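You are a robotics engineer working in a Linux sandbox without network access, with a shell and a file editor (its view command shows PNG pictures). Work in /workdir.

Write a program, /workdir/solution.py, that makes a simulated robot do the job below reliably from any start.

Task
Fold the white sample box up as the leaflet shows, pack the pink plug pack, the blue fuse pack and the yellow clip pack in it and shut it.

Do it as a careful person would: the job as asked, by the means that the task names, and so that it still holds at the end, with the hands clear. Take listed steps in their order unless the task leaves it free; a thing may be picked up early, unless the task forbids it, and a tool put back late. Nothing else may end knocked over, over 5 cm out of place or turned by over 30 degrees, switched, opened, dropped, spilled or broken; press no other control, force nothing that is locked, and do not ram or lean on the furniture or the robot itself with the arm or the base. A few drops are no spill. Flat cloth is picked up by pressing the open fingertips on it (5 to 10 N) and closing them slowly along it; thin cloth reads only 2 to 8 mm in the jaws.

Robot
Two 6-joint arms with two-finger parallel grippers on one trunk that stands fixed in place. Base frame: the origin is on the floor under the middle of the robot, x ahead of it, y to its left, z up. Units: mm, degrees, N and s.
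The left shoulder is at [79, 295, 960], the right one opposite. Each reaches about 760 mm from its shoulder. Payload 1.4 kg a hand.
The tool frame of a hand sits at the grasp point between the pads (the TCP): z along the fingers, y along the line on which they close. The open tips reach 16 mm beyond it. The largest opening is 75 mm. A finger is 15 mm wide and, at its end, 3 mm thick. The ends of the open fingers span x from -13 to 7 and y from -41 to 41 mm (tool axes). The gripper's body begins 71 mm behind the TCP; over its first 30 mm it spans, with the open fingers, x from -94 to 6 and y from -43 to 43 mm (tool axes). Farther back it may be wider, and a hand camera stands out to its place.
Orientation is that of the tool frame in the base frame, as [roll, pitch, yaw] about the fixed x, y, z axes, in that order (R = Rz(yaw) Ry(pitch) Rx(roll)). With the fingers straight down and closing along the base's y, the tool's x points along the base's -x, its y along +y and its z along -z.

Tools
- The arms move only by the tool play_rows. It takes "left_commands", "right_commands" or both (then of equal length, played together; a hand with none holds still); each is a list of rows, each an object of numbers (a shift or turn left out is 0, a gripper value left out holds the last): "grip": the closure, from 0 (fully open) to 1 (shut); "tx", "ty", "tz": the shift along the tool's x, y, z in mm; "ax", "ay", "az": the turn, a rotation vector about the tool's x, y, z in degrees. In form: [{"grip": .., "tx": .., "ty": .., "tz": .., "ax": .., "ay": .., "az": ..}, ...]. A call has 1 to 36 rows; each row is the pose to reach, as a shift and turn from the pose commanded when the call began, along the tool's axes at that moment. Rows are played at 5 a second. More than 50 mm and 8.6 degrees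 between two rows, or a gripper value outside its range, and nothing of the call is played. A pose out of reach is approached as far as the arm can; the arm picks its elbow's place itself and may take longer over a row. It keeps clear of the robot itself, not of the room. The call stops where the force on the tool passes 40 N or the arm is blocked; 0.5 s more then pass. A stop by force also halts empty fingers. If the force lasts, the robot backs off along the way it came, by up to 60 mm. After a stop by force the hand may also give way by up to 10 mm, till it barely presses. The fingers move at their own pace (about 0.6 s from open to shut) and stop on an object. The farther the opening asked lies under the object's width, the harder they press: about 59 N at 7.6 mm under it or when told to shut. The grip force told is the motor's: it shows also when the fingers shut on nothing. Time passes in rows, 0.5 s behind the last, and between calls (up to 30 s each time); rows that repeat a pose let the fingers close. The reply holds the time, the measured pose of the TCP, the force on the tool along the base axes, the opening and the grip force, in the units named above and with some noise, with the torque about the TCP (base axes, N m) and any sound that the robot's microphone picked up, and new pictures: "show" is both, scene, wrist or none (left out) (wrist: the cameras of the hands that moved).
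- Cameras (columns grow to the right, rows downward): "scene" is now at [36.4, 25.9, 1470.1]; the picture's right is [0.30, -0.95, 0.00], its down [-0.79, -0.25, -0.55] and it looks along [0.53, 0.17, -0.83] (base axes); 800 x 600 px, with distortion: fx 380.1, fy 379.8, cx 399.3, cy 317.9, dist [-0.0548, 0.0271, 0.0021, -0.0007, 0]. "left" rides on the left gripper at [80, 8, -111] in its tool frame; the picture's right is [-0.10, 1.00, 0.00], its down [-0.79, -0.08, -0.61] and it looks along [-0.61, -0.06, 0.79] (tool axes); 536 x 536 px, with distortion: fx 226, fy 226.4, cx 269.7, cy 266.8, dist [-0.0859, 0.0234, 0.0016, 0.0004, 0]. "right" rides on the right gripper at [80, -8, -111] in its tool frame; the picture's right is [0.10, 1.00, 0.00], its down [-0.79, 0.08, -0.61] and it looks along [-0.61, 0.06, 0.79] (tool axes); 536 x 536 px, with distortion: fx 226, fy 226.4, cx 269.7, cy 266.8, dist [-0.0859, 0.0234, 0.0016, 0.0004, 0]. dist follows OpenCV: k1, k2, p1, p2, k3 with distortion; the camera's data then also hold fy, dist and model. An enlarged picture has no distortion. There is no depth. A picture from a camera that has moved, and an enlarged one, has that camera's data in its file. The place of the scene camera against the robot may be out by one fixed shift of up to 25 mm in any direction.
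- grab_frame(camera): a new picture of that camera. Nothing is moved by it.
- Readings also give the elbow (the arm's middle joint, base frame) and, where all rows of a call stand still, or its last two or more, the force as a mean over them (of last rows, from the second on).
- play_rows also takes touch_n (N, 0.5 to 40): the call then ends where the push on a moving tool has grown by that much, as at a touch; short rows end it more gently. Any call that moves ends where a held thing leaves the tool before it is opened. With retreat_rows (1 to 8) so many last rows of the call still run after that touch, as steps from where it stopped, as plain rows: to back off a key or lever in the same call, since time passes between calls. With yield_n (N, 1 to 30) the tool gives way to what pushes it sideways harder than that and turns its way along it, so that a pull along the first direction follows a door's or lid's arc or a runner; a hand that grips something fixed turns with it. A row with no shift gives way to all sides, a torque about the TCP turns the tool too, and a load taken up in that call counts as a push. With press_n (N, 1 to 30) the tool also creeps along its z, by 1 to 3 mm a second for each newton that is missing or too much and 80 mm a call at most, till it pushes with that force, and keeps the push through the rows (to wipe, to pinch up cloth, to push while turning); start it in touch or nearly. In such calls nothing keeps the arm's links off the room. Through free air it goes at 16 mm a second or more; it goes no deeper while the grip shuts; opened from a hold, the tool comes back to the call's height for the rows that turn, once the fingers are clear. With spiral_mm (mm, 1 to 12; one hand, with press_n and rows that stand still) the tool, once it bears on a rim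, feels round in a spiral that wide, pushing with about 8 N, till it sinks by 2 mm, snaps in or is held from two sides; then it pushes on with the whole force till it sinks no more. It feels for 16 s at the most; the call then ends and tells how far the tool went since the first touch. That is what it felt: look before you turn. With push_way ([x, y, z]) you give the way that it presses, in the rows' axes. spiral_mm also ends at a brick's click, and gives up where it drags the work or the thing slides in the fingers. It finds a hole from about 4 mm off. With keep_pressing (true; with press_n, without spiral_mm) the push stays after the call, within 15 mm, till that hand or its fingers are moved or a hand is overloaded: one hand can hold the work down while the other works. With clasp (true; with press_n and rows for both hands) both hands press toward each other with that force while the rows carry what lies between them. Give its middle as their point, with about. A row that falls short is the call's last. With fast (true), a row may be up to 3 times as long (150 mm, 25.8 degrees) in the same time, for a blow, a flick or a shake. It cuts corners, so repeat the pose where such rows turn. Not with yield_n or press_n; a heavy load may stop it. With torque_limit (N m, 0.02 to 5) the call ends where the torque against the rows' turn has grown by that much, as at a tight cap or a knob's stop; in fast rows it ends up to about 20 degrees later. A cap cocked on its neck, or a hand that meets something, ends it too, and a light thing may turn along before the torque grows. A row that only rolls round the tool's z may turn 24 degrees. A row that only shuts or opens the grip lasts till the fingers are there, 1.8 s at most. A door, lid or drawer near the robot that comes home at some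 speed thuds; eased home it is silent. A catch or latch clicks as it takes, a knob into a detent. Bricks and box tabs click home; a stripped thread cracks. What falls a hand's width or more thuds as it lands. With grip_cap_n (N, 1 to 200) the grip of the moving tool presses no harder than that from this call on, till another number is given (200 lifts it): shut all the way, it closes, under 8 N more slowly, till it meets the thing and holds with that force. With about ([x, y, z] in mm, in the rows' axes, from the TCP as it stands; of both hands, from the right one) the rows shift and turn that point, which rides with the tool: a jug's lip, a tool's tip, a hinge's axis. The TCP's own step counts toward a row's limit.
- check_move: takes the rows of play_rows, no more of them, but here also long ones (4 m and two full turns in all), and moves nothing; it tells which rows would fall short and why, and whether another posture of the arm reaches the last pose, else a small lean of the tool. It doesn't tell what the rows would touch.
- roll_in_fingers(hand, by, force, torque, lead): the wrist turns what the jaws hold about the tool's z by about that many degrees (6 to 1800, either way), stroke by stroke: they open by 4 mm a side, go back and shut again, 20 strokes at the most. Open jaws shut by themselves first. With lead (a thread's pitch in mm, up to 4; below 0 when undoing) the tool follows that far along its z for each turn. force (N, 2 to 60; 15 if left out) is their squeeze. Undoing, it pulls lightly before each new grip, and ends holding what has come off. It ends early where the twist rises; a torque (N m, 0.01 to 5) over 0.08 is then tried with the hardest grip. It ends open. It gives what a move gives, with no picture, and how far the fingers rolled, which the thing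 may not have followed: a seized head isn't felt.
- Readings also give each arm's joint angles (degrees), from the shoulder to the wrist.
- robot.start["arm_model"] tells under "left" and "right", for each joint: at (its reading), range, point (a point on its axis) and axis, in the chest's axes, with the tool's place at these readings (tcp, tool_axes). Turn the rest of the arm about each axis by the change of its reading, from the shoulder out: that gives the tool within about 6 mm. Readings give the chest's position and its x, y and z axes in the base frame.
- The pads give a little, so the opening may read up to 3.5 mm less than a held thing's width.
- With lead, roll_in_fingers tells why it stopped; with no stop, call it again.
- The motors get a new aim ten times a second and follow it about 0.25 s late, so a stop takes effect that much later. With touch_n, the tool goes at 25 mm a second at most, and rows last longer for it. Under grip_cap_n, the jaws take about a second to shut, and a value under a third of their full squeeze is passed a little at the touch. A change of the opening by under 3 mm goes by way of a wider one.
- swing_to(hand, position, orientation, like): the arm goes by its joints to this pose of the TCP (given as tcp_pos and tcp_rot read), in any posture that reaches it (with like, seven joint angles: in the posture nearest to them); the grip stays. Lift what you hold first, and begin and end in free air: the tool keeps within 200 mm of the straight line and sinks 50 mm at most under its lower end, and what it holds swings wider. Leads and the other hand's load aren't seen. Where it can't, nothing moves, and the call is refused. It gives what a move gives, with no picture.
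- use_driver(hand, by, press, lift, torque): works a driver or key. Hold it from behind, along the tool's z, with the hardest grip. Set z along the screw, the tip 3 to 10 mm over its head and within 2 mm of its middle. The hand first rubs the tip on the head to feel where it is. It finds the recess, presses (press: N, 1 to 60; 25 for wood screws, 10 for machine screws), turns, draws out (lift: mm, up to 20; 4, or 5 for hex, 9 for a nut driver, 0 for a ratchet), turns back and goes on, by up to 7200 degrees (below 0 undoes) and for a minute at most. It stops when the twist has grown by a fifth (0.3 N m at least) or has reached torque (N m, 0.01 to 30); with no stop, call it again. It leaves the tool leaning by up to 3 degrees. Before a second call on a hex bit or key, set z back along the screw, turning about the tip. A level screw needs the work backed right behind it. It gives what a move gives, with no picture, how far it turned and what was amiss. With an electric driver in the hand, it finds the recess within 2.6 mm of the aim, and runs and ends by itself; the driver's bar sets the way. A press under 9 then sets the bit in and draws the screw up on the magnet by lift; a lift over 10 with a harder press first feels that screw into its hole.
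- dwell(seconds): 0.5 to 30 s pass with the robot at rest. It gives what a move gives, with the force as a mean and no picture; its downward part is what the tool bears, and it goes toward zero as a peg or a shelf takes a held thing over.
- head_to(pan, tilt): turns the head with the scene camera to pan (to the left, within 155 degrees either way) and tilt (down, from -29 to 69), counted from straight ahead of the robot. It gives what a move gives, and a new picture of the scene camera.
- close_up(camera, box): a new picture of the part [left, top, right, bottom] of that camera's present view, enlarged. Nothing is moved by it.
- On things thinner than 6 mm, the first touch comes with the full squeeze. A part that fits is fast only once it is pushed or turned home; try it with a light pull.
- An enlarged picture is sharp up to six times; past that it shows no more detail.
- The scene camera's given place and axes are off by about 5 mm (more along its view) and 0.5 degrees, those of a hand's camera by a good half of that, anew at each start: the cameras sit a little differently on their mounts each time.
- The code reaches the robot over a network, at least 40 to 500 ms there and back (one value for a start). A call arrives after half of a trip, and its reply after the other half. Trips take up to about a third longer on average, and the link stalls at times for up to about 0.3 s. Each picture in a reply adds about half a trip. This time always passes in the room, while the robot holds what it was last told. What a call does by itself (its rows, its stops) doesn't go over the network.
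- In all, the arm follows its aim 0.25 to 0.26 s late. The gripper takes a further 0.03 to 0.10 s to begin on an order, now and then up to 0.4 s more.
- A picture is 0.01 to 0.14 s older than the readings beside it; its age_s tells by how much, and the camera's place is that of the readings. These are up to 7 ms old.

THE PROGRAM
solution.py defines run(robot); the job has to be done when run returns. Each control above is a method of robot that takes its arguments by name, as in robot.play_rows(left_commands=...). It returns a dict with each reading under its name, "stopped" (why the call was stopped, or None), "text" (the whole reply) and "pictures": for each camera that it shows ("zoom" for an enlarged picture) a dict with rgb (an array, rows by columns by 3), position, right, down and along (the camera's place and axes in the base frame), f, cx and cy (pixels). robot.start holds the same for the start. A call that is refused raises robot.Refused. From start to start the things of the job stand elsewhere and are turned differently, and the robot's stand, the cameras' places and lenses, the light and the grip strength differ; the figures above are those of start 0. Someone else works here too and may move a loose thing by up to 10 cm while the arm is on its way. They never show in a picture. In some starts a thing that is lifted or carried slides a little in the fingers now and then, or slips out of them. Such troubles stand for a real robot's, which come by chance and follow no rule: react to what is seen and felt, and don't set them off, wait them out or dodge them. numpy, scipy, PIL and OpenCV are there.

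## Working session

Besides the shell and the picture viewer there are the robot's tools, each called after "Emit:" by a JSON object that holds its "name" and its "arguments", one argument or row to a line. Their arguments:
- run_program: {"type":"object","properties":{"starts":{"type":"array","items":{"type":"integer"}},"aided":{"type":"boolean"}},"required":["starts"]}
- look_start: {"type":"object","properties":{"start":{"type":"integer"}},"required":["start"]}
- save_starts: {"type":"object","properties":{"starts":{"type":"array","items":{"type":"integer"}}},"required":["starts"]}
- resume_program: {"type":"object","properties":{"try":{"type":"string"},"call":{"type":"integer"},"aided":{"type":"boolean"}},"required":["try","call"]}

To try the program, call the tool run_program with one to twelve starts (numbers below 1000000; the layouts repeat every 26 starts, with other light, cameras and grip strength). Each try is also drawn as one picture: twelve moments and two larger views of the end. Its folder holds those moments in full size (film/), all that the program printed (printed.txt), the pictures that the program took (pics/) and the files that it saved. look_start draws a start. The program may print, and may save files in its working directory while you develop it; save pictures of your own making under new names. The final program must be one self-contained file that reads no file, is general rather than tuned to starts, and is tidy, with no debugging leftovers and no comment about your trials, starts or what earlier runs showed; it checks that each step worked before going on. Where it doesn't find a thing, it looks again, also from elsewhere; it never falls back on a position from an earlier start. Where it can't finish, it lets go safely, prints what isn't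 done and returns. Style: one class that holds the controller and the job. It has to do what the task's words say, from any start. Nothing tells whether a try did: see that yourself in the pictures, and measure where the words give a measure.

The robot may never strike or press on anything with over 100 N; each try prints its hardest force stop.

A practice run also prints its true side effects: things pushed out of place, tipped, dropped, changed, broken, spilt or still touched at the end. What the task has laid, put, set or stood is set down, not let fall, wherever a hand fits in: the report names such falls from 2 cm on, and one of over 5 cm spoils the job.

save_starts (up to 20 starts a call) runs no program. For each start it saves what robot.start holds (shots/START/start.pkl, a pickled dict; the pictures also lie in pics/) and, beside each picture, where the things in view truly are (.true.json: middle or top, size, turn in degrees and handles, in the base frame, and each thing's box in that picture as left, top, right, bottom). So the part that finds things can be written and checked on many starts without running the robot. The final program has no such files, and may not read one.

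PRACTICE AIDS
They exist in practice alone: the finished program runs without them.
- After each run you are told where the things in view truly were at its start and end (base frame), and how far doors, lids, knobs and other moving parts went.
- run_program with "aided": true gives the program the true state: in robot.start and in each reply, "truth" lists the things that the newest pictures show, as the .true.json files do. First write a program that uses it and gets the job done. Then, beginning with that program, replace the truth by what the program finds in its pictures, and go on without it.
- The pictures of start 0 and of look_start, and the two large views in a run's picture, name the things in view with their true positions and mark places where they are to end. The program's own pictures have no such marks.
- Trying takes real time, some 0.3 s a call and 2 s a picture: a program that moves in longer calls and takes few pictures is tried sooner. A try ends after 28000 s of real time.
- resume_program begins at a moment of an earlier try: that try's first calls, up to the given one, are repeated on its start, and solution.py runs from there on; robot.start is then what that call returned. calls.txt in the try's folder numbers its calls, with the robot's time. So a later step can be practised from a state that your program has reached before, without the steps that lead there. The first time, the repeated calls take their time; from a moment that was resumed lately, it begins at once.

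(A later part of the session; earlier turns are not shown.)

```bash
cd /workdir && cat src/15_room.py src/20_see.py
```

```text
    # ---------------------------------------------------------------- keeping clear

    @staticmethod
    def finger_balls(opening):
        """Balls (x, y, z, radius in the tool frame) that fill the two fingers."""
        balls = []
        for back in (1.4, 5, 10, 16, 23, 31, 40, 50, 61, 74):
            radius = np.interp(back, (0, 28, 55, 75), (1.35, 3.3, 8.5, 12))
            edge = np.interp(back, (0, 61, 72), (-6, -66, -92))
            for x in np.linspace(7 - radius, edge + radius, 3 + int(back / 14)):
                balls += [(x, s * (opening / 2 + radius), 16 - back, radius) for s in (-1, 1)]
        return np.array(balls)

    def bulk(self, hand, tools, opening):
        """Centres and radii of balls that fill a hand and its forearm, for tool poses in the box frame."""
        balls = [(x, y, -86, 17) for x in (-79, -56, -32, -9) for y in (-28, 0, 28)]
        balls += [(-44, 0, -115, 31), (-44, 0, -140, 31), (-44, 0, -166, 36), (88, 9 if hand == "left" else -9, -122, 20)]
        balls = np.vstack([self.finger_balls(opening), balls, [(x, 0, -128, 11) for x in range(-5, 70, 17)]])
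        centres = balls[:, :3] @ np.swapaxes(tools[..., :3, :3], -1, -2) + tools[..., None, :3, 3]
        q = np.radians(self.inverse(hand, inv(self.arm_base[hand]) @ self.box @ tools))[..., None, :]
        upper, fore, wrist = q[..., 1], q[..., 1] + q[..., 2] - np.radians(ELBOW_BEND), q[..., 1:4].sum(-1)
        along, down, out, radii = np.array([(1, 1, 45, 36), (1, 0.5, 35, 32), (1, 0, 0, 42), (0.8, 0, 0, 40),
                                            (0.6, 0, 0, 40), (0.4, 0, 0, 40)]).T
        reach = (SHOULDER_OUT + UPPER_ARM * np.sin(upper) + along * FOREARM * np.sin(fore)
                 + down * WRIST_LINK * np.sin(wrist) - out * np.cos(wrist))
        up = (UPPER_ARM * np.cos(upper) + along * FOREARM * np.cos(fore)
              + down * WRIST_LINK * np.cos(wrist) + out * np.sin(wrist))
        arm = self.shoulder[hand] + np.stack([reach * np.cos(q[..., 0]), reach * np.sin(q[..., 0]), up], -1)
        return np.concatenate([centres, apply(inv(self.box) @ self.arm_base[hand], arm)], -2), np.r_[balls[:, 3], radii]

    @staticmethod
    def gap(one, other):
        """The least distance between two sets of balls; the first may hold many poses."""
        (a, ra), (b, rb) = one, other
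        squares = (a ** 2).sum(-1)[..., None] + (b ** 2).sum(-1) - 2 * a @ b.T
        return (np.sqrt(np.maximum(squares, 0)) - rb - ra[:, None]).min((-1, -2))

    def panel_pose(self, name, angles=None):
        """What takes a panel from the flat blank to its place in the box frame."""
        parent, point, axis, _ = PANELS[name]
        if parent is None:
            return pose()
        crease = pose([*point, CARD / 2], turn("z", np.degrees(np.arctan2(axis[1], axis[0]))))
        angle = {**self.angle, **(angles or {})}[name]
        return self.panel_pose(parent, angles) @ crease @ pose(rotation=turn("x", angle)) @ inv(crease)

    @staticmethod
    def beside(name, points):
        """How far points of the flat blank's plane lie outside a panel's outline."""
        corners = cv2.convexHull(np.float32(PANELS[name][3]))[:, 0]
        normals = unit(np.roll(corners, -1, 0) - corners)[:, ::-1] * [1, -1]
        return (points[..., :2] @ normals.T - (corners * normals).sum(1)).max(-1)

    def card_gap(self, bulk, names=PANELS, angles=None):
        """The least distance from a hand's balls to some panels."""
        gaps = []
        for name in names:
            local = apply(inv(self.panel_pose(name, angles)), bulk[0])
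            gaps.append(np.hypot(np.maximum(self.beside(name, local), 0), local[..., 2] - CARD / 2) - CARD / 2 - bulk[1])
        return np.min(gaps, (0, -1))

    def world_gap(self, bulk):
        """The least distance from a hand's balls to the robot's trunk and to what stands around the box."""
        centres, radii = apply(self.box, bulk[0]), bulk[1]
        base = apply(self.table, centres)
        trunk = np.hypot(np.maximum(base[..., 0] - TRUNK_FRONT, 0), np.maximum(base[..., 2] - TRUNK_TOP, 0))
        clutter = np.interp(norm(centres[..., :2], axis=-1), (150, 160, 290, 300), (0, 20, 20, 65))
        above = np.where(radii > 10, centres[..., 2] - clutter, np.inf)
        behind = 150 + 0.3 * centres[..., 2] - centres[..., 0]
        return (np.min([trunk, above, behind], 0) - radii).min(-1)

    def other_gap(self, hand, bulk):
        """The least distance from a hand's balls to the other hand, as it stands and as it is aimed."""
        hand = other(hand)
        return np.min([self.gap(bulk, self.bulk(hand, inv(self.box) @ tool, self.opening[hand]))
                       for tool in (self.where(hand), self.aim(hand))], 0)

    def reach_room(self, hand, tools):
        """How much room the joints have at poses in the box frame, weighed like a distance."""
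        joints = self.joints_for(hand, self.box @ tools)
        return (np.minimum(joints - JOINT_LOW, JOINT_HIGH - joints) * [3, 3, 0.8, 3, 3, 3]).min(-1)

    def box_top(self):
        return max(apply(self.panel_pose(n), np.c_[p[3], np.zeros(len(p[3]))])[:, 2].max() for n, p in PANELS.items())

    def travel(self, hand, goal, opening, within=2.5):
        """Go up, over the box and the other hand, and down to a pose in the box frame."""
        if self.holder == hand:
            self.let_up(hand)
        if hand in self.unsure or norm((self.aim(hand) - self.where(hand))[:3, 3]) > 12:
            self.swing(hand, pose([0, 0, 10]) @ self.read_pose(hand))
        start, frame = inv(self.box) @ self.aim(hand), inv(self.box) @ self.arm_base[hand]
        parked = self.inverse(hand, PARKED[hand]) + self.joint_error[hand]
        ways = []
        for detour in (0.0, 0.3, 0.6, 1.0):
            ends = [pose([0, 0, max(0, max(self.box_top(), 20) + 55 - p[2, 3])]) @ p for p in (start, goal)]
            a, b = np.clip(self.inverse(hand, inv(frame) @ ends), JOINT_LOW + 2, JOINT_HIGH - 2)
            t = np.linspace(0, 1, 2 + int((abs(a - b).max() + detour * abs(a - parked).max()) / 14))[:, None]
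            way = frame @ self.forward(hand, a + (b - a) * t + 4 * t * (1 - t) * detour * (parked - (a + b) / 2))
            bulk = self.bulk(hand, way, max(opening, self.opening[hand]))
            gaps = np.min([self.world_gap(bulk), self.other_gap(hand, bulk) - 10, self.card_gap(bulk)], 0)
            ways.append((min(gaps.min(), gaps[0] - 2, gaps[-1] - 2, 15), -detour, list(way)))
        way = max(ways, key=lambda w: w[:2])[2] + [goal]
        if not self.move(hand, way, 40.0, [self.opening[hand]] + [opening] * (len(way) - 1)):
            raise Stuck("the %s hand was stopped on its way" % hand)
        self.settle(hand, within)

    def park(self, hand):
        if norm(self.command[hand][:3, 3] - PARKED[hand][:3, 3]) > 30:
            self.travel(hand, inv(self.box) @ self.true_pose(hand, PARKED[hand]), self.opening[hand], np.inf)

    # ---------------------------------------------------------------- the cameras

    @staticmethod
    def camera_pose(picture):
        axes = np.array([picture["right"], picture["down"], picture["along"]], float).T
        return pose(picture["position"], Rotation.from_matrix(axes).as_matrix())

    @staticmethod
    def project(picture, camera, points):
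        local = (np.asarray(points, float) - camera[:3, 3]) @ camera[:3, :3]
        depth = np.maximum(local[..., 2], 0.35 * norm(local, axis=-1))
        x, y = local[..., 0] / depth, local[..., 1] / depth
        if picture.get("dist") is not None:
            k1, k2, p1, p2, k3 = picture["dist"]
            r2 = x * x + y * y
            k = 1 + r2 * (k1 + r2 * (k2 + r2 * k3))
            x, y = x * k + 2 * p1 * x * y + p2 * (r2 + 2 * x * x), y * k + p1 * (r2 + 2 * y * y) + 2 * p2 * x * y
        return np.stack([picture["f"] * x + picture["cx"], picture.get("fy", picture["f"]) * y + picture["cy"]], -1)

    @staticmethod
    def whiteness(picture, blur):
        return cv2.GaussianBlur(np.asarray(picture["rgb"]).min(2).astype(np.float32), (0, 0), blur)

    @staticmethod
    def sample(image, pixels):
        return map_coordinates(image, [pixels[..., 1], pixels[..., 0]], order=1, mode="nearest")

    def top_view(self, picture, camera, image, xs, ys, height):
        """The image as seen from straight above on a level plane: rows along y, columns along x."""
        x, y = np.meshgrid(xs, ys)
        pixels = self.project(picture, camera, np.stack([x, y, np.full(x.shape, height)], -1)).astype(np.float32)
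        return cv2.remap(image, pixels[..., 0], pixels[..., 1], cv2.INTER_LINEAR)

    def enlarge(self, points):
        """An enlarged scene picture that holds these points of the table frame, and its camera in that frame."""
        pixels = self.project(self.scene, self.scene_base @ self.camera_pose(self.scene), points)
        size = np.array(self.scene["rgb"].shape[1::-1])
        half = size * np.clip((np.ptp(pixels, axis=0) / size).max() * 0.55, 1 / 12, 0.5)
        middle = np.clip((pixels.min(0) + pixels.max(0)) / 2, half, size - half)
        reply = self.robot.close_up(camera="scene", box=[int(v) for v in (*(middle - half), *(middle + half))])
        picture = reply["pictures"]["zoom"]
        return picture, self.scene_base @ self.camera_pose(picture)

    def hand_view(self, hand):
        """A picture of a hand's camera, and that camera in the table frame."""
        picture = self.robot.grab_frame(camera=hand)["pictures"][hand]
        read = self.camera_pose(picture) @ inv(self.mount[hand])
        return picture, self.true_pose(hand, read) @ self.mount[hand] @ from_step(self.mount_error[hand])

    # ---------------------------------------------------------------- finding the flat blank

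    @staticmethod
    def blank_mask(xs, ys, yaw=0.0):
        """Which cells of a grid the flat blank covers."""
        mask = np.zeros((len(ys), len(xs)), np.uint8)
        for _, _, _, outline in PANELS.values():
            corners = (np.array(outline) @ turn("z", yaw)[:2, :2].T - [xs[0], ys[0]]) / (xs[1] - xs[0])
            cv2.fillPoly(mask, [np.round(corners * 16).astype(np.int32)], 1, shift=4)
        return mask

    @staticmethod
    def rim_points(outline, spacing):
        """Points along an outline, and their outward normals."""
        corners = np.c_[outline, np.zeros(len(outline))]
        points, normals = [], []
        for a, b in zip(corners, np.roll(corners, -1, 0)):
            count = int(norm(b - a) / spacing)
            points += [a + (b - a) * (k + 0.5) / count for k in range(count)]
            normals += [np.cross(unit(b - a), [0, 0, 1])] * count
        return np.array(points), np.array(normals)

    def blank_edges(self):
        """The cut edges of the flat blank."""
        grid = np.arange(-300, 300, 0.5)
        mask = self.blank_mask(grid, grid)
        points, normals = map(np.vstack, zip(*[self.rim_points(p[3], 4.0) for p in PANELS.values()]))
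        beyond = np.round((points + 1.5 * normals + 300) * 2).astype(int)
        cut = mask[beyond[:, 1], beyond[:, 0]] == 0
        return map(np.vstack, zip((points[cut], normals[cut]), *[self.rim_points(slot, 4.0) for slot in SLOTS]))

    def search_blank(self, picture):
        """The blank's rough pose in the base frame, and how well its shape matches there."""
        camera, image = self.camera_pose(picture), self.whiteness(picture, 1.0)
        xs, ys, grid = np.arange(0, 1000, 6.0), np.arange(-700, 800, 6.0), np.arange(-282, 283, 6.0)
        heights = np.arange(600, 901, 30.0)
        views = [self.top_view(picture, camera, image, xs, ys, z) for z in heights]
        best = (0.0, None)
        for yaw in range(-60, 61, 4):
            inside = self.blank_mask(grid, grid, yaw)
            around = cv2.dilate(inside, np.ones((7, 7), np.uint8)) - inside
            rim = inside - cv2.erode(inside, np.ones((7, 7), np.uint8))
            kernel = (inside / inside.sum() + rim / rim.sum() - 2 * around / around.sum()).astype(np.float32) / 2
            for z, view in zip(heights, views):
                _, score, _, (col, row) = cv2.minMaxLoc(cv2.filter2D(view, -1, kernel, borderType=cv2.BORDER_REPLICATE))
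                if score > best[0]:
                    best = (score, pose([xs[col], ys[row], z - CARD], turn("z", yaw)))
        return best

    def fit_blank(self, picture, camera, slack, on_hand=False):
        """The camera's pose against the flat blank, from a guess; also the share of its edges that were found."""
        points, normals = self.blank_edges()
        size = np.array(picture["rgb"].shape[1::-1])

        def outline(guess, every=1):
            at, out = points[::every].copy(), normals[::every]
            at[:, 2] = np.where(((guess[:3, 3] - at) * out).sum(1) > 0, 0.0, CARD)
            pixels = self.project(picture, guess, at)
            along = unit(self.project(picture, guess, at + np.cross([0, 0, 0.5], out)) - pixels)
            seen = ((pixels > 6) & (pixels < size - 6)).all(1)
            if on_hand:
                seen &= ~self.behind_own_hand(picture, pixels)
            return at[seen], pixels[seen], along[seen, ::-1] * [-1, 1]

        def contrast(guess):
            _, pixels, out = outline(guess, 3)
            return np.clip(self.sample(soft, pixels - 5 * out) - self.sample(soft, pixels + 5 * out), -20, 80).sum()

        soft, sharp = self.whiteness(picture, 3.0), self.whiteness(picture, 0.7)
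        tries = np.linspace(-slack, slack, 13)
        camera = max((camera @ from_step([0, 0, 0, x, y, z]) for x in tries for y in tries for z in (-3, 0, 3)),
                     key=contrast)
        for reach in (14, 10, 6, 3, 3):
            at, pixels, out = outline(camera)
            offsets = np.arange(-reach, reach + 0.01, 0.25)
            line = pixels[:, None] + out[:, None] * offsets[:, None]
            fall = self.sample(sharp, line - out[:, None]) - self.sample(sharp, line + out[:, None])
            pick = (fall * np.exp(-(offsets / max(1.7 * reach, 12)) ** 2)).argmax(1)
            found = (fall.max(1) > 15) & (pick > 0) & (pick < len(offsets) - 1)
            if found.sum() < 40:
                return camera, 0.0
            edge = line[found, pick[found]]
            fit = least_squares(lambda s: ((self.project(picture, camera @ from_step(s), at[found]) - edge)
                                           * out[found]).sum(1), np.zeros(6), loss="cauchy", f_scale=reach / 6)
            camera = camera @ from_step(fit.x)
        return camera, (abs(fit.fun) < 1.5).sum() / len(at)

    @staticmethod
    def behind_own_hand(picture, pixels):
        """Which pixels of a hand's camera its own gripper may cover."""
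        x, y = abs(pixels[..., 0] - picture["cx"]) / picture["f"], (pixels[..., 1] - picture["cy"]) / picture["f"]
        return (y > -0.19) & (x < 0.52 + y)

    def find_blank(self):
        """Find the flat blank with the scene camera and lay the table frame on it."""
        for pan, tilt in ((8, 58), (35, 58), (-25, 58), (8, 42)):
            self.reading = self.robot.head_to(pan=pan, tilt=tilt)
            self.scene = self.reading["pictures"]["scene"]
            score, guess = self.search_blank(self.scene)
            if score < 15:
                continue
            self.scene_base = inv(guess)
            picture, camera = self.enlarge([(x, y, 0) for x in (-125, 125) for y in (-165, 260)])
            camera, share = self.fit_blank(picture, camera, 1.2)
            if share > 0.6:
                self.scene_base = camera @ inv(self.camera_pose(picture))
                seen = inv(self.scene_base)
                self.table = pose(seen[:3, 3], turn("z", np.degrees(np.arctan2(seen[1, 0], seen[0, 0]))))
                self.arm_base = {h: inv(self.table) for h in HANDS}
                return
        raise Stuck("the flat box was not found")

    # ---------------------------------------------------------------- learning where the hands truly are

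    def sight_fingertips(self, hand):
        """Note the rays from a hand's camera to its open fingertips, seen against the white card."""
        view = self.robot.start["pictures"][hand]
        half = self.reading[hand + "_gripper_width"] / 2 + 1.4
        tips = np.array([[6.5, -half, 15.5], [6.5, half, 15.5]])
        middle = self.project(view, self.mount[hand], tips).mean(0)
        reply = self.robot.close_up(camera=hand, box=[int(v) for v in (*(middle - 85), *(middle + 85))])
        picture = reply["pictures"]["zoom"]
        image, rays = self.whiteness(picture, 0.7), []
        for u, v in self.project(picture, self.mount[hand], tips):
            cols, rows = np.arange(u - 40, u + 40, 0.25), np.arange(v - 40, v + 50, 0.25)
            patch = self.sample(image, np.stack(np.meshgrid(cols, rows), -1))
            dark, light = np.percentile(patch, (3, 70))
            _, labels, stats, _ = cv2.connectedComponentsWithStats((patch < (dark + light) / 2).astype(np.uint8))
            finger = 1 + stats[1:, cv2.CC_STAT_AREA].argmax()
            top = stats[finger, cv2.CC_STAT_TOP]
            across = cols[labels[min(top + 32, len(rows) - 1)] == finger]
            if top == 0 or light - dark < 40 or not 32 <= len(across) <= 100:
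                return False
            rays.append([(across.mean() - picture["cx"]) / picture["f"], (rows[top] - picture["cy"]) / picture["f"]])
        self.tip_rays[hand] = tips, np.array(rays)
        return True

    def fit_arm(self, hand):
        """Fit the errors of an arm's joints, base and camera mount to all its sightings of the blank."""
        reads, cameras = map(np.array, zip(*self.sightings[hand]))
        joints = self.inverse(hand, reads)
        usual = np.array([0.7, 0.7, 1, 4, 4, 4, 20, 20, 20, 0.6, 0.6, 1.2, 2.5, 2.5, 2.5, 0.3, 0.3, 0.3])
        shoulder = pose(self.shoulder[hand])

        def misfit(scaled):
            errors = scaled * usual
            self.joint_error[hand], self.mount_error[hand] = errors[:6], errors[12:]
            self.arm_base[hand] = inv(self.table) @ shoulder @ from_step(errors[6:12]) @ inv(shoulder)
            tool_in_camera = inv(self.mount[hand] @ from_step(errors[12:]))
            tools = self.arm_base[hand] @ self.forward(hand, joints + errors[:6])
            parts = [(to_step(inv(tools) @ cameras @ tool_in_camera) / [1, 1, 1, 0.3, 0.3, 0.3]).ravel(), scaled]
            if hand in self.tip_rays:
                tips = apply(tool_in_camera, self.tip_rays[hand][0])
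                parts.append((tips[:, :2] / tips[:, 2:] - self.tip_rays[hand][1]).ravel() / 0.001)
            return np.concatenate(parts)

        return misfit(least_squares(misfit, np.zeros(18), loss="soft_l1", f_scale=3.0).x)
```

```bash
cd /workdir && cat src/30_hold.py src/35_shift.py src/40_fold.py
```

```text
    # ---------------------------------------------------------------- holding the box down

    @staticmethod
    def merged(*bulks):
        """One set of balls out of several, each of which may hold many poses."""
        return (np.vstack([c.reshape(-1, 3) for c, _ in bulks]),
                np.concatenate([np.broadcast_to(r, c.shape[:-1]).ravel() for c, r in bulks]))

    def raised(self, angles=None):
        """The panels that do not lie flat."""
        return [n for n in PANELS if self.panel_pose(n, angles)[2, 2] < 0.99]

    def plan_hold(self, hand, spots, force, work, stages):
        """The best pose in which shut fingers press on one of some spots, and how much room it has.

        It keeps clear of the balls that the working hand sweeps, and of the panels at each of some stages.
        """
        spot, way, lean, spin = (a.ravel() for a in np.meshgrid(
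            range(len(spots)), np.arange(0, 360, 15), np.arange(10, 59, 8), np.arange(0, 360, 30)))
        rotations = turn("z", way) @ turn("y", lean) @ turn("z", spin) @ DOWN
        corners = np.c_[np.clip(-40 * rotations[:, 2, :2], (-6, -2.7), (7, 2.7)), np.full(len(spot), TIP)]
        tools = placed(np.array([[*s, CARD] for s in spots])[spot], rotations, corners)
        aims = self.pushing(hand, tools, [0, 0, -force])
        room = np.minimum(self.reach_room(hand, tools), self.reach_room(hand, aims) + 12)
        cost = 0.12 * lean + 1.0 * spot
        best = (-np.inf, -np.inf, None)
        for k in np.argsort(cost - np.minimum(room, 25)):
            if min(room[k], 25) - cost[k] <= best[0]:
                break
            bulk = self.bulk(hand, tools[k], 0)
            least = min(25, room[k], self.world_gap(bulk) + 5, self.gap(bulk, work) - 3)
            if least - cost[k] > best[0]:
                least = min(least, self.gap(self.bulk(hand, aims[k], 0), work),
                            *(self.card_gap(bulk, self.raised(s), s) + 15 for s in stages if self.raised(s)))
            if least - cost[k] > best[0]:
                best = (least - cost[k], least, tools[k])
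        return best[1:]

    def hold_for(self, strokes, spots, force, stages):
        """Choose one of some strokes, and press the box down with the other hand, clear of it.

        A stroke is its merit, its hand, and that hand's poses, aims and openings.
        """
        best, tried = (-np.inf, None, None), []
        for stroke in strokes:
            merit, hand, tools, aims, openings = stroke[:5]
            if merit <= best[0] or len(tried) == 8:
                break
            if any(h == hand and norm(to_step(inv(t) @ tools[0])[3:]) < 35 for h, t in tried):
                continue
            tried.append((hand, tools[0]))
            some = np.linspace(0, len(tools) - 1, 5).round().astype(int)
            work = self.merged(*[self.bulk(hand, np.array([tools[k], aims[k]]), openings[k]) for k in some])
            room, hold = self.plan_hold(other(hand), spots, force, work, stages)
            if room > 5 and merit + min(room - 18, 0) > best[0]:
                best = (merit + min(room - 18, 0), stroke[1:], hold)
        _, stroke, hold = best
        if stroke is None:
            raise Stuck("there is no room for both hands at the box")
        holder = other(stroke[0])
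        if self.holder != holder or norm(to_step(inv(self.box @ hold) @ self.where(holder))) > 14:
            self.park(stroke[0])
            self.travel(holder, pose([0, 0, 14]) @ hold, 0)
            self.move(holder, [pose([0, 0, -4]) @ hold, self.pushing(holder, hold, [0, 0, -force])], 10.0)
            self.holder = holder
        return stroke

    def let_up(self, hand):
        """Take the load off the holding hand and lift it a little."""
        tool, self.holder = inv(self.box) @ self.where(hand), None
        self.move(hand, [tool, pose([0, 0, 18]) @ tool], 14.0)

    # ---------------------------------------------------------------- bringing the box within reach

    def pinch_reach(self, panel, shifts):
        """How much room the arms would have for pinching a panel after each of some shifts of the box."""
        width, places = PINCHES[panel]
        rows = [(-2, 70, 0, PINCH_PUSH, PINCH_PULL, 0), (24, 30, 0, PINCH_PUSH, PINCH_PULL, 0)]
        return np.max([self.pinch_room((hand, shifts @ self.crease_frame(panel, along), flip, tilt), 70 - width, rows)[1].min(-1)
                       for hand, along, flip, tilt in product(HANDS, places[-2:], (1, -1), TILTS[:3])], 0)

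    def bring_in_reach(self, panels):
        """Slide the box, if need be, to the nearest free place where these panels can be pinched."""
        if min(self.pinch_reach(p, pose()) for p in panels) > 2:
            return
        x, y, yaw = (a.ravel() for a in np.meshgrid(np.arange(-90, 31, 10), np.arange(-100, 61, 20), np.arange(-20, 21, 5)))
        shifts = pose(np.c_[x, y, 0 * x], turn("z", yaw))
        reach = np.min([self.pinch_reach(p, shifts) for p in panels], 0)
        k = (np.minimum(reach, 10) - 0.1 * np.hypot(x, y) - 0.25 * abs(yaw)).argmax()
        self.say('shift', x[k], y[k], yaw[k], reach[k])
        self.slide_box(shifts[k])

    def slide_box(self, shift):
        """Take the box by its near side and slide it over the table."""
        wall, plans = self.panel_pose("near side"), []
        for hand, y, flip, tilt in product(HANDS, (0, 20, -20), (1, -1), (0, 15, -15, 30, -30)):
            grasp = placed(apply(wall, (-101, y, CARD / 2)), turn("y", self.angle["near side"] - 90) @ turn("x", tilt)
                           @ turn("z", 90 * flip) @ DOWN, (0, 0, 8))
            bulk = self.bulk(hand, np.array([grasp, shift @ grasp]), 30)
            room = min(self.reach_room(hand, np.array([grasp, shift @ grasp])).min(), self.world_gap(bulk).min(), 25)
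            plans.append((room - 0.3 * abs(tilt) - 0.1 * abs(y) + 3 * (hand == "left"), hand, grasp))
        _, hand, grasp = max(plans, key=lambda p: p[0])
        self.park(other(hand))
        self.travel(hand, grasp @ pose([0, 0, -35]), 34)
        self.move(hand, [grasp], 10.0)
        self.move(hand, [], opening=0, rest=4, grip_cap_n=30)
        self.move(hand, [pose([0, 0, 3]) @ shift @ grasp, shift @ grasp], 6.0, rest=1)
        self.move(hand, [shift @ grasp] * 4 + [shift @ grasp @ pose([0, 0, -50])], 15.0, 40)
        self.box = self.box @ shift
        self.look(hand, ["near side"])

    # ---------------------------------------------------------------- folding a panel with one hand

    @staticmethod
    def crease_frame(panel, along=0.0):
        """A frame on the table under a panel's crease, with x toward its free edge."""
        _, point, axis, _ = PANELS[panel]
        return pose([*point, 0], turn("z", np.degrees(np.arctan2(axis[0], -axis[1])))) @ pose([0, along, 0])

    def pinch_poses(self, way, inset, rows, most=MOST_GIVE):
        """Poses and aims of a hand whose inner fingertip stands on the card, inset from a crease.

        A row holds the inward roll, the opening, the tip's height over the card, the push down, the pull inward
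        and the share of the push that the outer fingertip bears.
        """
        hand, crease, flip, tilt = way
        roll, opening, height, down, inward, share = np.array(rows, float).T
        upright, zero = turn("x", tilt) @ turn("z", 90 * flip) @ DOWN, 0 * roll
        inner = np.c_[zero + np.clip(-40 * upright[2, 0], -6, 7), flip * opening / 2, zero + TIP]
        lift = CARD + height + 2 * np.sin(np.radians(np.maximum(roll, 0)))
        tools = crease[..., None, :, :] @ placed(np.c_[zero - inset, zero, lift], turn("y", -roll) @ upright, inner)
        forces = np.c_[-inward, zero, -down] @ inv(crease[..., :3, :3])
        return tools, self.pushing(hand, tools, forces, inner - np.outer(share * flip * opening, [0, 1, 0]), most)

    def pinch_room(self, way, inset, rows):
        """The poses of a pinch, and how much room the arm has at each."""
        tools, aims = self.pinch_poses(way, inset, rows, PASSING_GIVE)
        return tools, np.minimum(self.reach_room(way[0], tools) - 3, self.reach_room(way[0], aims))

    def pinch_strength(self, way, inset):
        """The share of a pinch's usual forces that the soft arm can bring up."""
        tools, aims = self.pinch_poses(way, inset, [(0, FULL_OPENING, 0, PINCH_PUSH, PINCH_PULL, 0)], np.inf)
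        return min(1.0, 0.85 * PASSING_GIVE / norm((aims - tools)[0, :3, 3]))

    @staticmethod
    def pinched_angle(width, inset, roll, opening):
        """How far a panel is bent when the outer finger bears on it."""
        beyond = opening - inset * np.cos(np.radians(roll)) - CARD / 2
        if beyond > 0:
            return roll + np.degrees(np.arccos(min(beyond / width, 1)))
        return roll + 90 + np.degrees(np.arctan2(-beyond, inset * np.sin(np.radians(roll)) + CARD))

    def plan_pinch(self, panel, inset, openings):
        """How far a pinch can roll, and the hand, place, way round and tilt that suit it best."""
        rolls, others = np.arange(-2, 31, 4), [n for n in self.raised() if panel not in (n, PANELS[n][0]) and "ear" not in n]
        rows = [(r, openings[int(r > 10)], 0, PINCH_PUSH, PINCH_PULL, 0) for r in rolls]
        best = (-np.inf, 0, None)
        for tilt, hand, (rank, along), flip in product(TILTS, HANDS, enumerate(PINCHES[panel][1]), (1, -1)):
            way = hand, self.crease_frame(panel, along), flip, tilt
            heading = (inv(self.box @ way[1]) @ self.where(hand))[1, 0]
            bonus = 3 * (hand == "left") - flip * heading - 0.7 * rank - 0.25 * abs(tilt - 22 * flip * (panel == "rim"))
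            if 35 + bonus <= best[0]:
                continue
            tools, room = self.pinch_room(way, inset, rows)
            if room[0] > 0:
                bulk = self.bulk(hand, tools, openings[1])
                room = np.min([room, self.world_gap(bulk) - 3] + [self.card_gap(bulk, [n]) - 3 for n in others], 0)
            top = rolls[np.cumprod(room > 0) > 0].max(initial=-99)
            score = min(top, 30) + min(room[0], 20) / 4 + bonus + 20 * (self.pinch_strength(way, inset) - 1)
            if score > best[0]:
                best = (score, top, way)
        return best[1:]

    def pinch(self, panel, goal):
        """Stand one fingertip beside a crease, take the panel's edge with the other, and roll and close the hand."""
        creases = ["rim", "inner"] if panel == "rim" else [panel]
        width, angle = PINCHES[panel][0], np.radians(sum(self.angle[n] for n in creases))
        edge = width * np.cos(angle) + CARD / 2 * np.sin(angle)
        inset = min(FULL_OPENING - 5 - edge, 35 if panel == "rim" else width + 6)
        span = inset + edge
        top, way = self.plan_pinch(panel, inset, (span, span - 10 - 40 * np.sin(angle)))
        if top < 14:
            raise Stuck("the box's %s is out of reach" % panel)
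        hand, wide = way[0], FULL_OPENING
        shut = max((w for w in range(4, 60) if self.pinched_angle(width, inset, top, w) >= goal), default=4)
        tools, aims = self.pinch_poses(way, inset - np.array([5, 4, 0]), [
            (-2.3, wide, 12 + width * np.sin(angle), 0, 0, 0), (-2.3, wide, -6, 0, 0, 0), (-2.3, wide, 0, 0.8 * PINCH_PUSH, 2, 0.35)])
        self.park(other(hand))
        self.travel(hand, tools[0], wide)
        self.move(hand, aims[1:], 12.0)
        rolls = np.linspace(3, top, 2 + int(top / 8))
        spans = np.maximum(span - rolls * (0.3 + 0.8 * np.sin(angle)), shut)
        pull = np.interp(np.degrees(angle), (15, 30), (PINCH_PULL, 0.6 * PINCH_PULL))
        rows = [(-2.3, span, 0, PINCH_PUSH, pull * t, 0.45 - 0.3 * t) for t in (0.4, 0.6, 0.7, 0.8, 0.9, 1)]
        rows += [(r, w, 0, PINCH_PUSH, np.interp(r, (10, 25), (pull, 4)), -0.1) for r, w in zip(rolls, spans)]
        most = np.r_[[MOST_GIVE] * 5, np.interp([0, *rolls], (10, 25), (PASSING_GIVE, 125))]
        closing = list(self.pinch_poses(way, inset, rows, most[:, None])[1])
        held, *opening = self.pinch_poses(way, inset, [
            (top, w, 0, down, inward, 0) for w, down, inward in (((spans[-1] + 2 * shut) / 3, PINCH_PUSH, 3), (
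                (shut + wide) / 2, 16, 0), (wide, 14, 0), (wide, 12, 0), (wide, 8, 0), (wide, 0, 0))])[1]
        grip = PINCH_GRIP * self.pinch_strength(way, inset)
        if np.degrees(angle) > 50:
            light = self.pinch_poses(way, inset, [(top, shut, 0, 14, 3, 0)], 70)[1][0]
            self.move(hand, closing + [held] * 8 + [light], 40.0, shut, grip_cap_n=grip)
            self.note(hand, way[1], way[2], width)
            self.reading = self.robot.dwell(seconds=30)
            self.note(hand, way[1], way[2], width)
            self.move(hand, opening, 40.0, wide)
        else:
            closing += [held] * (MOST_ROWS - len(self.rows_for(hand, closing + [held] + opening, 40.0, 0)[0]) + 1)
            self.move(hand, closing + opening, 40.0, [shut] * len(closing) + [wide] * len(opening), grip_cap_n=grip)
        self.move(hand, self.pinch_poses(way, inset, [(top - 8, wide, 15, 0, 0, 0), (0, wide, 65, 0, 0, 0)])[0], opening=wide)
        self.look(hand, creases)

    def bend(self, panel, goal, enough):
        """Bend a panel over toward one angle till it springs back no farther than to another."""
        for _ in range(5):
            self.pinch(panel, goal)
            if self.angle[panel] + (panel == "rim") * self.angle["inner"] >= enough:
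                return
        raise Stuck("the box's %s would not fold up" % panel)
```

```bash
cd /workdir && cat src/45_ears.py src/50_front.py src/90_dev.py; cat b build.py
```

```text
    # ---------------------------------------------------------------- the ears

    def against(self, panel, angles, rotations, point, opening=0.0):
        """Poses in which the fingers touch a panel's outer face with their tip by a point of it, and where they touch."""
        frame, balls = self.panel_pose(panel, angles), self.finger_balls(opening)
        local = placed([*point, 0], frame[:3, :3].T @ rotations, (0, 0, TIP))
        centres = balls[:, :3] @ np.swapaxes(local[..., :3, :3], -1, -2) + local[..., None, :3, 3]
        depths = centres[..., 2] + balls[:, 3] - 3 * np.maximum(self.beside(panel, centres) - 2, 0)
        local[..., 2, 3] -= depths.max(-1)
        return frame @ local, np.take_along_axis(centres, depths.argmax(-1)[..., None, None], -2)[..., 0, :2]

    def ear_strokes(self, ear):
        """The ways in which either hand can sweep an ear inward, best first.

        The fingers have to bear low on the ear, or the side tips inward and the ear jams on the floor.
        """
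        side, (x, y), _, _ = PANELS[ear]
        stages = [{ear: -14}, {ear: 0}] + [{ear: a, side: self.angle[side] + 7 * np.cos(np.radians(a))}
                                           for a in np.linspace(15, EAR_SWEEP, 8)]
        way, lean, spin = (a.ravel() for a in np.meshgrid(np.arange(0, 360, 20), np.arange(8, 57, 8), np.arange(0, 360, 20)))
        rotations = turn("z", way) @ turn("y", lean) @ turn("z", spin) @ DOWN
        tools, touches = (np.stack(a, 1) for a in zip(*[
            self.against(ear, s, rotations, (np.sign(x) * np.interp(s[ear], (60, 120), (83, 86)), y + 34 * np.sign(y)))
            for s in stages]))
        tipping = ((abs(touches[:, 2:5, 0]) - 71.5) / abs(touches[:, 2:5, 1] - y)).max(1)
        forces = [self.panel_pose(ear, s)[:3, 2] * 1.7 * (s[ear] > 0) for s in stages]
        strokes = []
        for hand in HANDS:
            aims = self.pushing(hand, tools, forces)
            room = np.minimum(self.reach_room(hand, tools) - 3, self.reach_room(hand, aims)).min(1)
            for k in np.flatnonzero((room > 5) & (tipping < 0.5)):
                bulk = self.bulk(hand, tools[k, ::3], 0)
                gaps = [self.card_gap(bulk, [n]) + 10 for n in self.raised() if n != ear]
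                least = min(room[k], 20, np.min(gaps + [self.world_gap(bulk)]), (bulk[0][..., 2] - bulk[1]).min() * 2.5)
                cost = 0.1 * lean[k] + 6 * ((hand == "left") != (y > 0)) + 30 * tipping[k]
                strokes.append((least - cost, hand, tools[k], aims[k], np.zeros(len(stages))))
        return sorted(strokes, key=lambda s: -s[0]), stages[3::2]

    def fold_ear(self, ear):
        """Sweep an ear far into the box, so that it stays across the box's end."""
        end = np.sign(PANELS[ear][1][1])
        for _ in range(2):
            strokes, stages = self.ear_strokes(ear)
            hand, tools, aims, _ = self.hold_for(strokes, [(0, -end * y) for y in (40, 85, 130)], 12, stages)
            self.travel(hand, pose([0, 0, 45]) @ tools[0], 0)
            self.move(hand, aims, 12.0)
            self.st('swept', hand, (0, 0, 16), hand)
            self.reading = self.robot.dwell(seconds=5)
            self.move(hand, [*tools[:-7:-1], pose([0, 0, 60]) @ tools[-6]], 15.0)
            self.angle[ear] = 0.6 * (EAR_SWEEP - 20)
            self.look(hand, [ear, PANELS[ear][0]])
            if self.angle[ear] >= 68:
                return
        raise Stuck("the box's %s would not fold in" % ear)

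    # ---------------------------------------------------------------- the front wall

    def follow(self, hand, tools, aims, openings, within=4.0, waits=0, **options):
        """Go through poses under light loads, and make up for what the soft arm falls short by."""
        extra = np.zeros(3)
        for tool, aim, (opening, near, wait) in zip(tools, aims, np.broadcast(openings, within, waits)):
            for _ in range(4):
                if not self.move(hand, [pose(extra) @ aim], 12.0, opening, 5 * int(wait), **options):
                    if "left the tool" in self.reading["stopped"]:
                        continue
                    return False
                miss = apply(tool, (0, 0, TIP)) - apply(inv(self.box) @ self.where(hand), (0, 0, TIP))
                extra = np.clip(extra + np.clip(0.6 * miss, -5, 5), -16, 16)
                self.trace(hand, miss, extra)
                if norm(miss) < near:
                    break
        return True

    def straddling(self, way, rows):
        """Poses and aims of a hand that closes across a crease.

        A row holds the place of the inner fingertip (outward, up), the inward roll, the opening, and the push
        (inward, down).
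        """
        hand, crease, flip, tilt = way
        out, up, roll, opening, inward, down = np.array(rows, float).T
        upright, zero = turn("x", tilt) @ turn("z", 90 * flip) @ DOWN, 0 * roll
        inner = np.c_[zero + np.clip(-40 * upright[2, 0], -6, 7), flip * opening / 2, zero + TIP]
        tools = crease[..., None, :, :] @ placed(np.c_[out, zero, up], turn("y", -roll) @ upright, inner)
        return tools, self.pushing(hand, tools, np.c_[-inward, zero, -down] @ inv(crease[..., :3, :3]), inner)

    def straddle_strokes(self, panel, rows):
        """The ways in which either hand can go through some rows at a crease, best first."""
        strokes, openings = [], np.array(rows)[:, 3]
        for hand, flip, tilt in product(HANDS, (1, -1), np.arange(-48, 49, 8)):
            way = hand, self.crease_frame(panel), flip, tilt
            tools, aims = self.straddling(way, rows)
            room = min(self.reach_room(hand, tools).min() - 3, self.reach_room(hand, aims).min(), 20)
            if room > 0:
                room = min(room, self.world_gap(self.bulk(hand, tools, 30)).min() + 10)
                strokes.append((room - 0.25 * abs(tilt), hand, tools, aims, openings, way))
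        return sorted(strokes, key=lambda s: -s[0])

import pickle, base64, time
np.set_printoptions(precision=1,suppress=True,linewidth=200)
TN={'':'floor','front wall':'front','wall top':'rim','inner wall':'inner','back wall':'back','lid':'lid','lid flap':'flap'}
for a,b in (('left','near'),('right','far')):
    TN.update({a+' side':b+' side',a+' front ear':b+' front ear',a+' back ear':b+' back ear',a+' lid wing':b+' wing'})
def short(n): return ''.join(w[0] for w in n.split()).upper() if ' ' in n else n
class Spy:
    def __init__(s,r,n=0): s.r=r; s.n=n; s.start=r.start; s.Refused=r.Refused; s.truth={}; s.fresh={}; s.log=open('log.txt','w'); s.calls=[]
    def __getattr__(s,k):
        f=getattr(s.r,k)
        def g(**kw):
            s.n+=1
            r=f(**kw)
            for t in r.get('truth') or []:
                n=t['name']
                if n.startswith('white sample box') and n[17:] in TN: n=TN[n[17:]]
                s.truth[n]=t
            if r.get('truth'): s.fresh={TN.get(t['name'][17:]):t for t in r['truth'] if t['name'].startswith('white sample box')}
            odd=[l for l in r['text'].split('\n') if not l.startswith(('left_','right_','clock','chest','head')) and 'joints allow' not in l and 'stops so far' not in l and 'an f, cx' not in l]
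            print(s.n,k,r.get('clock'),[ (np.array(r[h+'_wrist_force']).tolist(),r[h+'_gripper_width']) for h in HANDS if h+'_wrist_force' in r],odd,r.get('stopped') or '',file=s.log,flush=True)
            for c,p in (r.get('pictures') or {}).items(): p['call']=s.n
            return r
        return g
class Dev(BoxJob):
    def __init__(s,robot,state=None):
        if state:
            s.unsure=set(); s.__dict__.update(pickle.loads(base64.b64decode(state))); s.robot=Spy(robot,s.ncall); s.reading=s.saved_reading
            if 'sag' not in s.__dict__:
                s.sag={'left':np.zeros(6),'right':np.array([0,1,-.1,-.38,.1,.16])}; s.aimed={}; s.lead={}
                for h in HANDS: s.commanded(h,s.command[h])
            s.scene['rgb']=np.zeros((600,800,3),np.uint8)
        else: super().__init__(Spy(robot))
    def state(s):
        d={k:v for k,v in s.__dict__.items() if k not in('robot','reading') and not callable(v)}
        d['saved_reading']={k:v for k,v in s.reading.items() if k not in('pictures','truth')}; d['ncall']=s.robot.n
        d['scene']={k:v for k,v in s.scene.items() if k!='rgb'}
        return d
    def save(s,tag=''):
        s.reading=s.robot.dwell(seconds=0.5)
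        pickle.dump(s.state(),open(f'state_{s.robot.n}.pkl','wb')); s.say('saved',s.robot.n,tag)
    def move(s,*a,**k):
        r=super().move(*a,**k)
        with open('states.pkl','ab') as f: pickle.dump((s.robot.n,pickle.dumps(s.state())),f)
        return r
    def say(s,*a): print('#',*a,file=s.robot.log,flush=True)
    def tr(s):
        f=s.robot.fresh
        o=' '.join(f"{short(n)}={t['now']:.1f}" for n,t in f.items() if n and 'now' in t and abs(t['now'])>1.5)
        if 'floor' in f: t=f['floor']; o+=f" | box {t['centre']} {t['yaw']} tilt {t.get('tilt')}"
        return o
    def st(s,tag,h,pt=(0,0,16),cam=None):
        if cam: s.robot.grab_frame(camera=cam)
        B=inv(s.box)
        s.say(s.robot.n,tag,h,'aim',apply(B@s.aim(h),pt),'at',apply(B@s.where(h),pt),'F',s.force(h),'gap %.0f/%.0f'%tuple(s.gap(*[s.bulk(k,B@f(k),s.opening[k]) for k in HANDS]) for f in (s.where,s.aim)),s.tr() if cam else '')
    verbose=True; holder=None
    def note(s,h,C,flip,W):
        if not s.verbose: return
        w=s.reading[h+'_gripper_width']; g=s.reading[h+'_grip_force']; P=inv(s.box@C)@s.where(h); roll=np.degrees(np.arcsin(-flip*P[2,1]))
        i=apply(P,(0,flip*w/2,16)); o=apply(P,(0,-flip*w/2,16)); F=s.force(h)@C[:3,:3]
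        if w>72: return
        s.robot.grab_frame(camera=h)
        s.say(s.robot.n,h[0],flip,'w %.0f g %.0f roll %.0f tilt %.0f'%(w,g,roll,np.degrees(np.arcsin(P[1,2]))),'in',i[::2],'out',o[::2],'F',F.round(),'est %.0f'%s.pinched_angle(W,-i[0],roll,w),s.tr().split('|')[0])
    def trace(s,h,miss,extra):
        if not s.verbose or DRY: return
        s.robot.grab_frame(camera=h); f=s.robot.fresh
        s.say(s.robot.n,'miss',miss,'ex',extra.round(),'F',s.force(h).round(),'w%.0f'%s.reading[h+'_gripper_width'],' '.join(f"{short(n)}={f[n]['now']:.0f}" for n in s.shown if n in f))
    shown=['front','rim','inner','near front ear','far front ear','near side','far side']
    def true_state(s,fresh):
        ang={**getattr(s,'true_angle',dict.fromkeys(PANELS,0.)),**{n:t['now'] for n,t in fresh.items() if n and 'now' in t}}; s.true_angle=ang
        names=[n for n in fresh if n and 'centre' in fresh[n]]
        mid=lambda n:(np.min(PANELS[n][3],0)+np.max(PANELS[n][3],0))/2
        names=[n for n in names if 'wing' not in n and n!='inner']
        a=np.array([apply(s.panel_pose(n,ang),[*mid(n),1.5]) for n in names])[:,:2]; b=np.array([fresh[n]['centre'] for n in names])[:,:2]
        za=(a-a.mean(0))@[1,1j]; zb=(b-b.mean(0))@[1,1j]; yaw=np.degrees(np.angle((zb*za.conj()).sum())); R=turn('z',yaw)
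        return pose([*(b.mean(0)-R[:2,:2]@a.mean(0)),750],R),ang
    true_table=pose([458.36,42.52,750],turn('z',-4.73))
    def look(s,h,panels=()):
        if h=='scene': s.robot.grab_frame(camera='scene'); pic,cam=s.enlarge(apply(s.box,[(x,y,0) for x in (-125,125) for y in (-165,260)]))
        else: pic,cam=s.hand_view(h)
        if DRY:
            for n in panels: s.angle[n]=min(95,s.angle[n]+25)
            return True
        B,ang=s.true_state(s.robot.fresh); B=inv(s.true_table)@B
        pickle.dump(dict(pic=pic,cam=cam,hand=h,box=s.box,angle=dict(s.angle),tbox=B,tangle=ang,panels=panels,state=s.state()),open(f'look_{s.robot.n:03d}.pkl','wb'))
        s.box=B; s.angle=dict(ang)
        s.say(s.robot.n,'LOOK',to_step(B)[[0,1,5]],' '.join(f'{short(n)}={a:.0f}' for n,a in ang.items() if abs(a)>1)); return True
    def snap(s,tag,c=(0,40,0),r=170):
        p,_=s.enlarge(apply(s.box,np.array(c)+np.array([[r*.7,0,0],[-r*.7,0,0],[0,r,0],[0,-r,0]])))
        cv2.imwrite(f'snap_{s.robot.n:03d}_{tag}.jpg',p['rgb'][...,::-1])
def tool(p,yaw=0,lx=0,ly=0,pt=(0,0,16)):
    R=Rotation.from_rotvec([-ly,lx,0],degrees=True).as_matrix()@turn('z',yaw)@DOWN
    return pose(np.array(p)-R@pt,R)
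def at(p,R,pt): return pose(np.array(p)-R@pt,R)
def watch(j,h,p,tag,r=50):
    v=j.lens[h]; cam=j.where(h)@j.mount[h]@from_step(j.mount_error[h])
    u=np.clip(j.project(v,cam,apply(j.box,p)),r,535-r)
    z=j.robot.close_up(camera=h,box=[int(a) for a in (*(u-r),*(u+r))])['pictures']['zoom']
    cv2.imwrite(f'w_{j.robot.n:03d}_{tag}.jpg',z['rgb'][::-1,::-1,::-1])
def lens(j):
    j.lens={h:{k:v for k,v in j.robot.grab_frame(camera=h)['pictures'][h].items() if k!='rgb'} for h in HANDS}
DRY=False
#!/bin/sh
# ./b eN [run call] [grep]
cd /workdir; rm -f /tmp/dry/*
if [ -n "$2" ] && [ "$2" != - ]; then
 d=$(ls -d runs/$2_*); f=$d/state_$3.pkl
 if [ ! -f $f ]; then f=/tmp/state.pkl; python3 -c "
import pickle,os
n=$3; l='$d/look_%03d.pkl'%n
if os.path.exists(l):
    d=pickle.load(open(l,'rb')); s=d['state']; s['box']=d.get('nbox',d['tbox']); s['angle']=dict(d.get('nangle',d['tangle'])); pickle.dump(s,open('$f','wb'))
else:
    g=open('$d/states.pkl','rb')
    while True:
        k,s=pickle.load(g)
        if k==n: open('$f','wb').write(s); break
" || exit 1; fi
 python3 build.py exp/$1.py $f
else python3 build.py exp/$1.py; fi && python3 dry.py $4
import sys,glob,base64
parts=sorted(glob.glob('src/[0-8]*.py'))
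src=''.join(open(p).read() for p in parts)
if len(sys.argv)>1:
    src+='\n'+open('src/90_dev.py').read()
    src+='\nSTATE=%r\n'%(base64.b64encode(open(sys.argv[2],'rb').read()).decode() if len(sys.argv)>2 else None)
    src+=open(sys.argv[1]).read()
    src+='''
_run=run
def run(robot):
    try: _run(robot)
    except Stuck as e: print('STUCK',e)
'''
else: src=src.rstrip()+'\n\n\ndef run(robot):\n    BoxJob(robot).run()\n'
compile(src,'solution.py','exec')
open('solution.py','w').write(src)
open('core.py','w').write(''.join(open(p).read() for p in parts))
```

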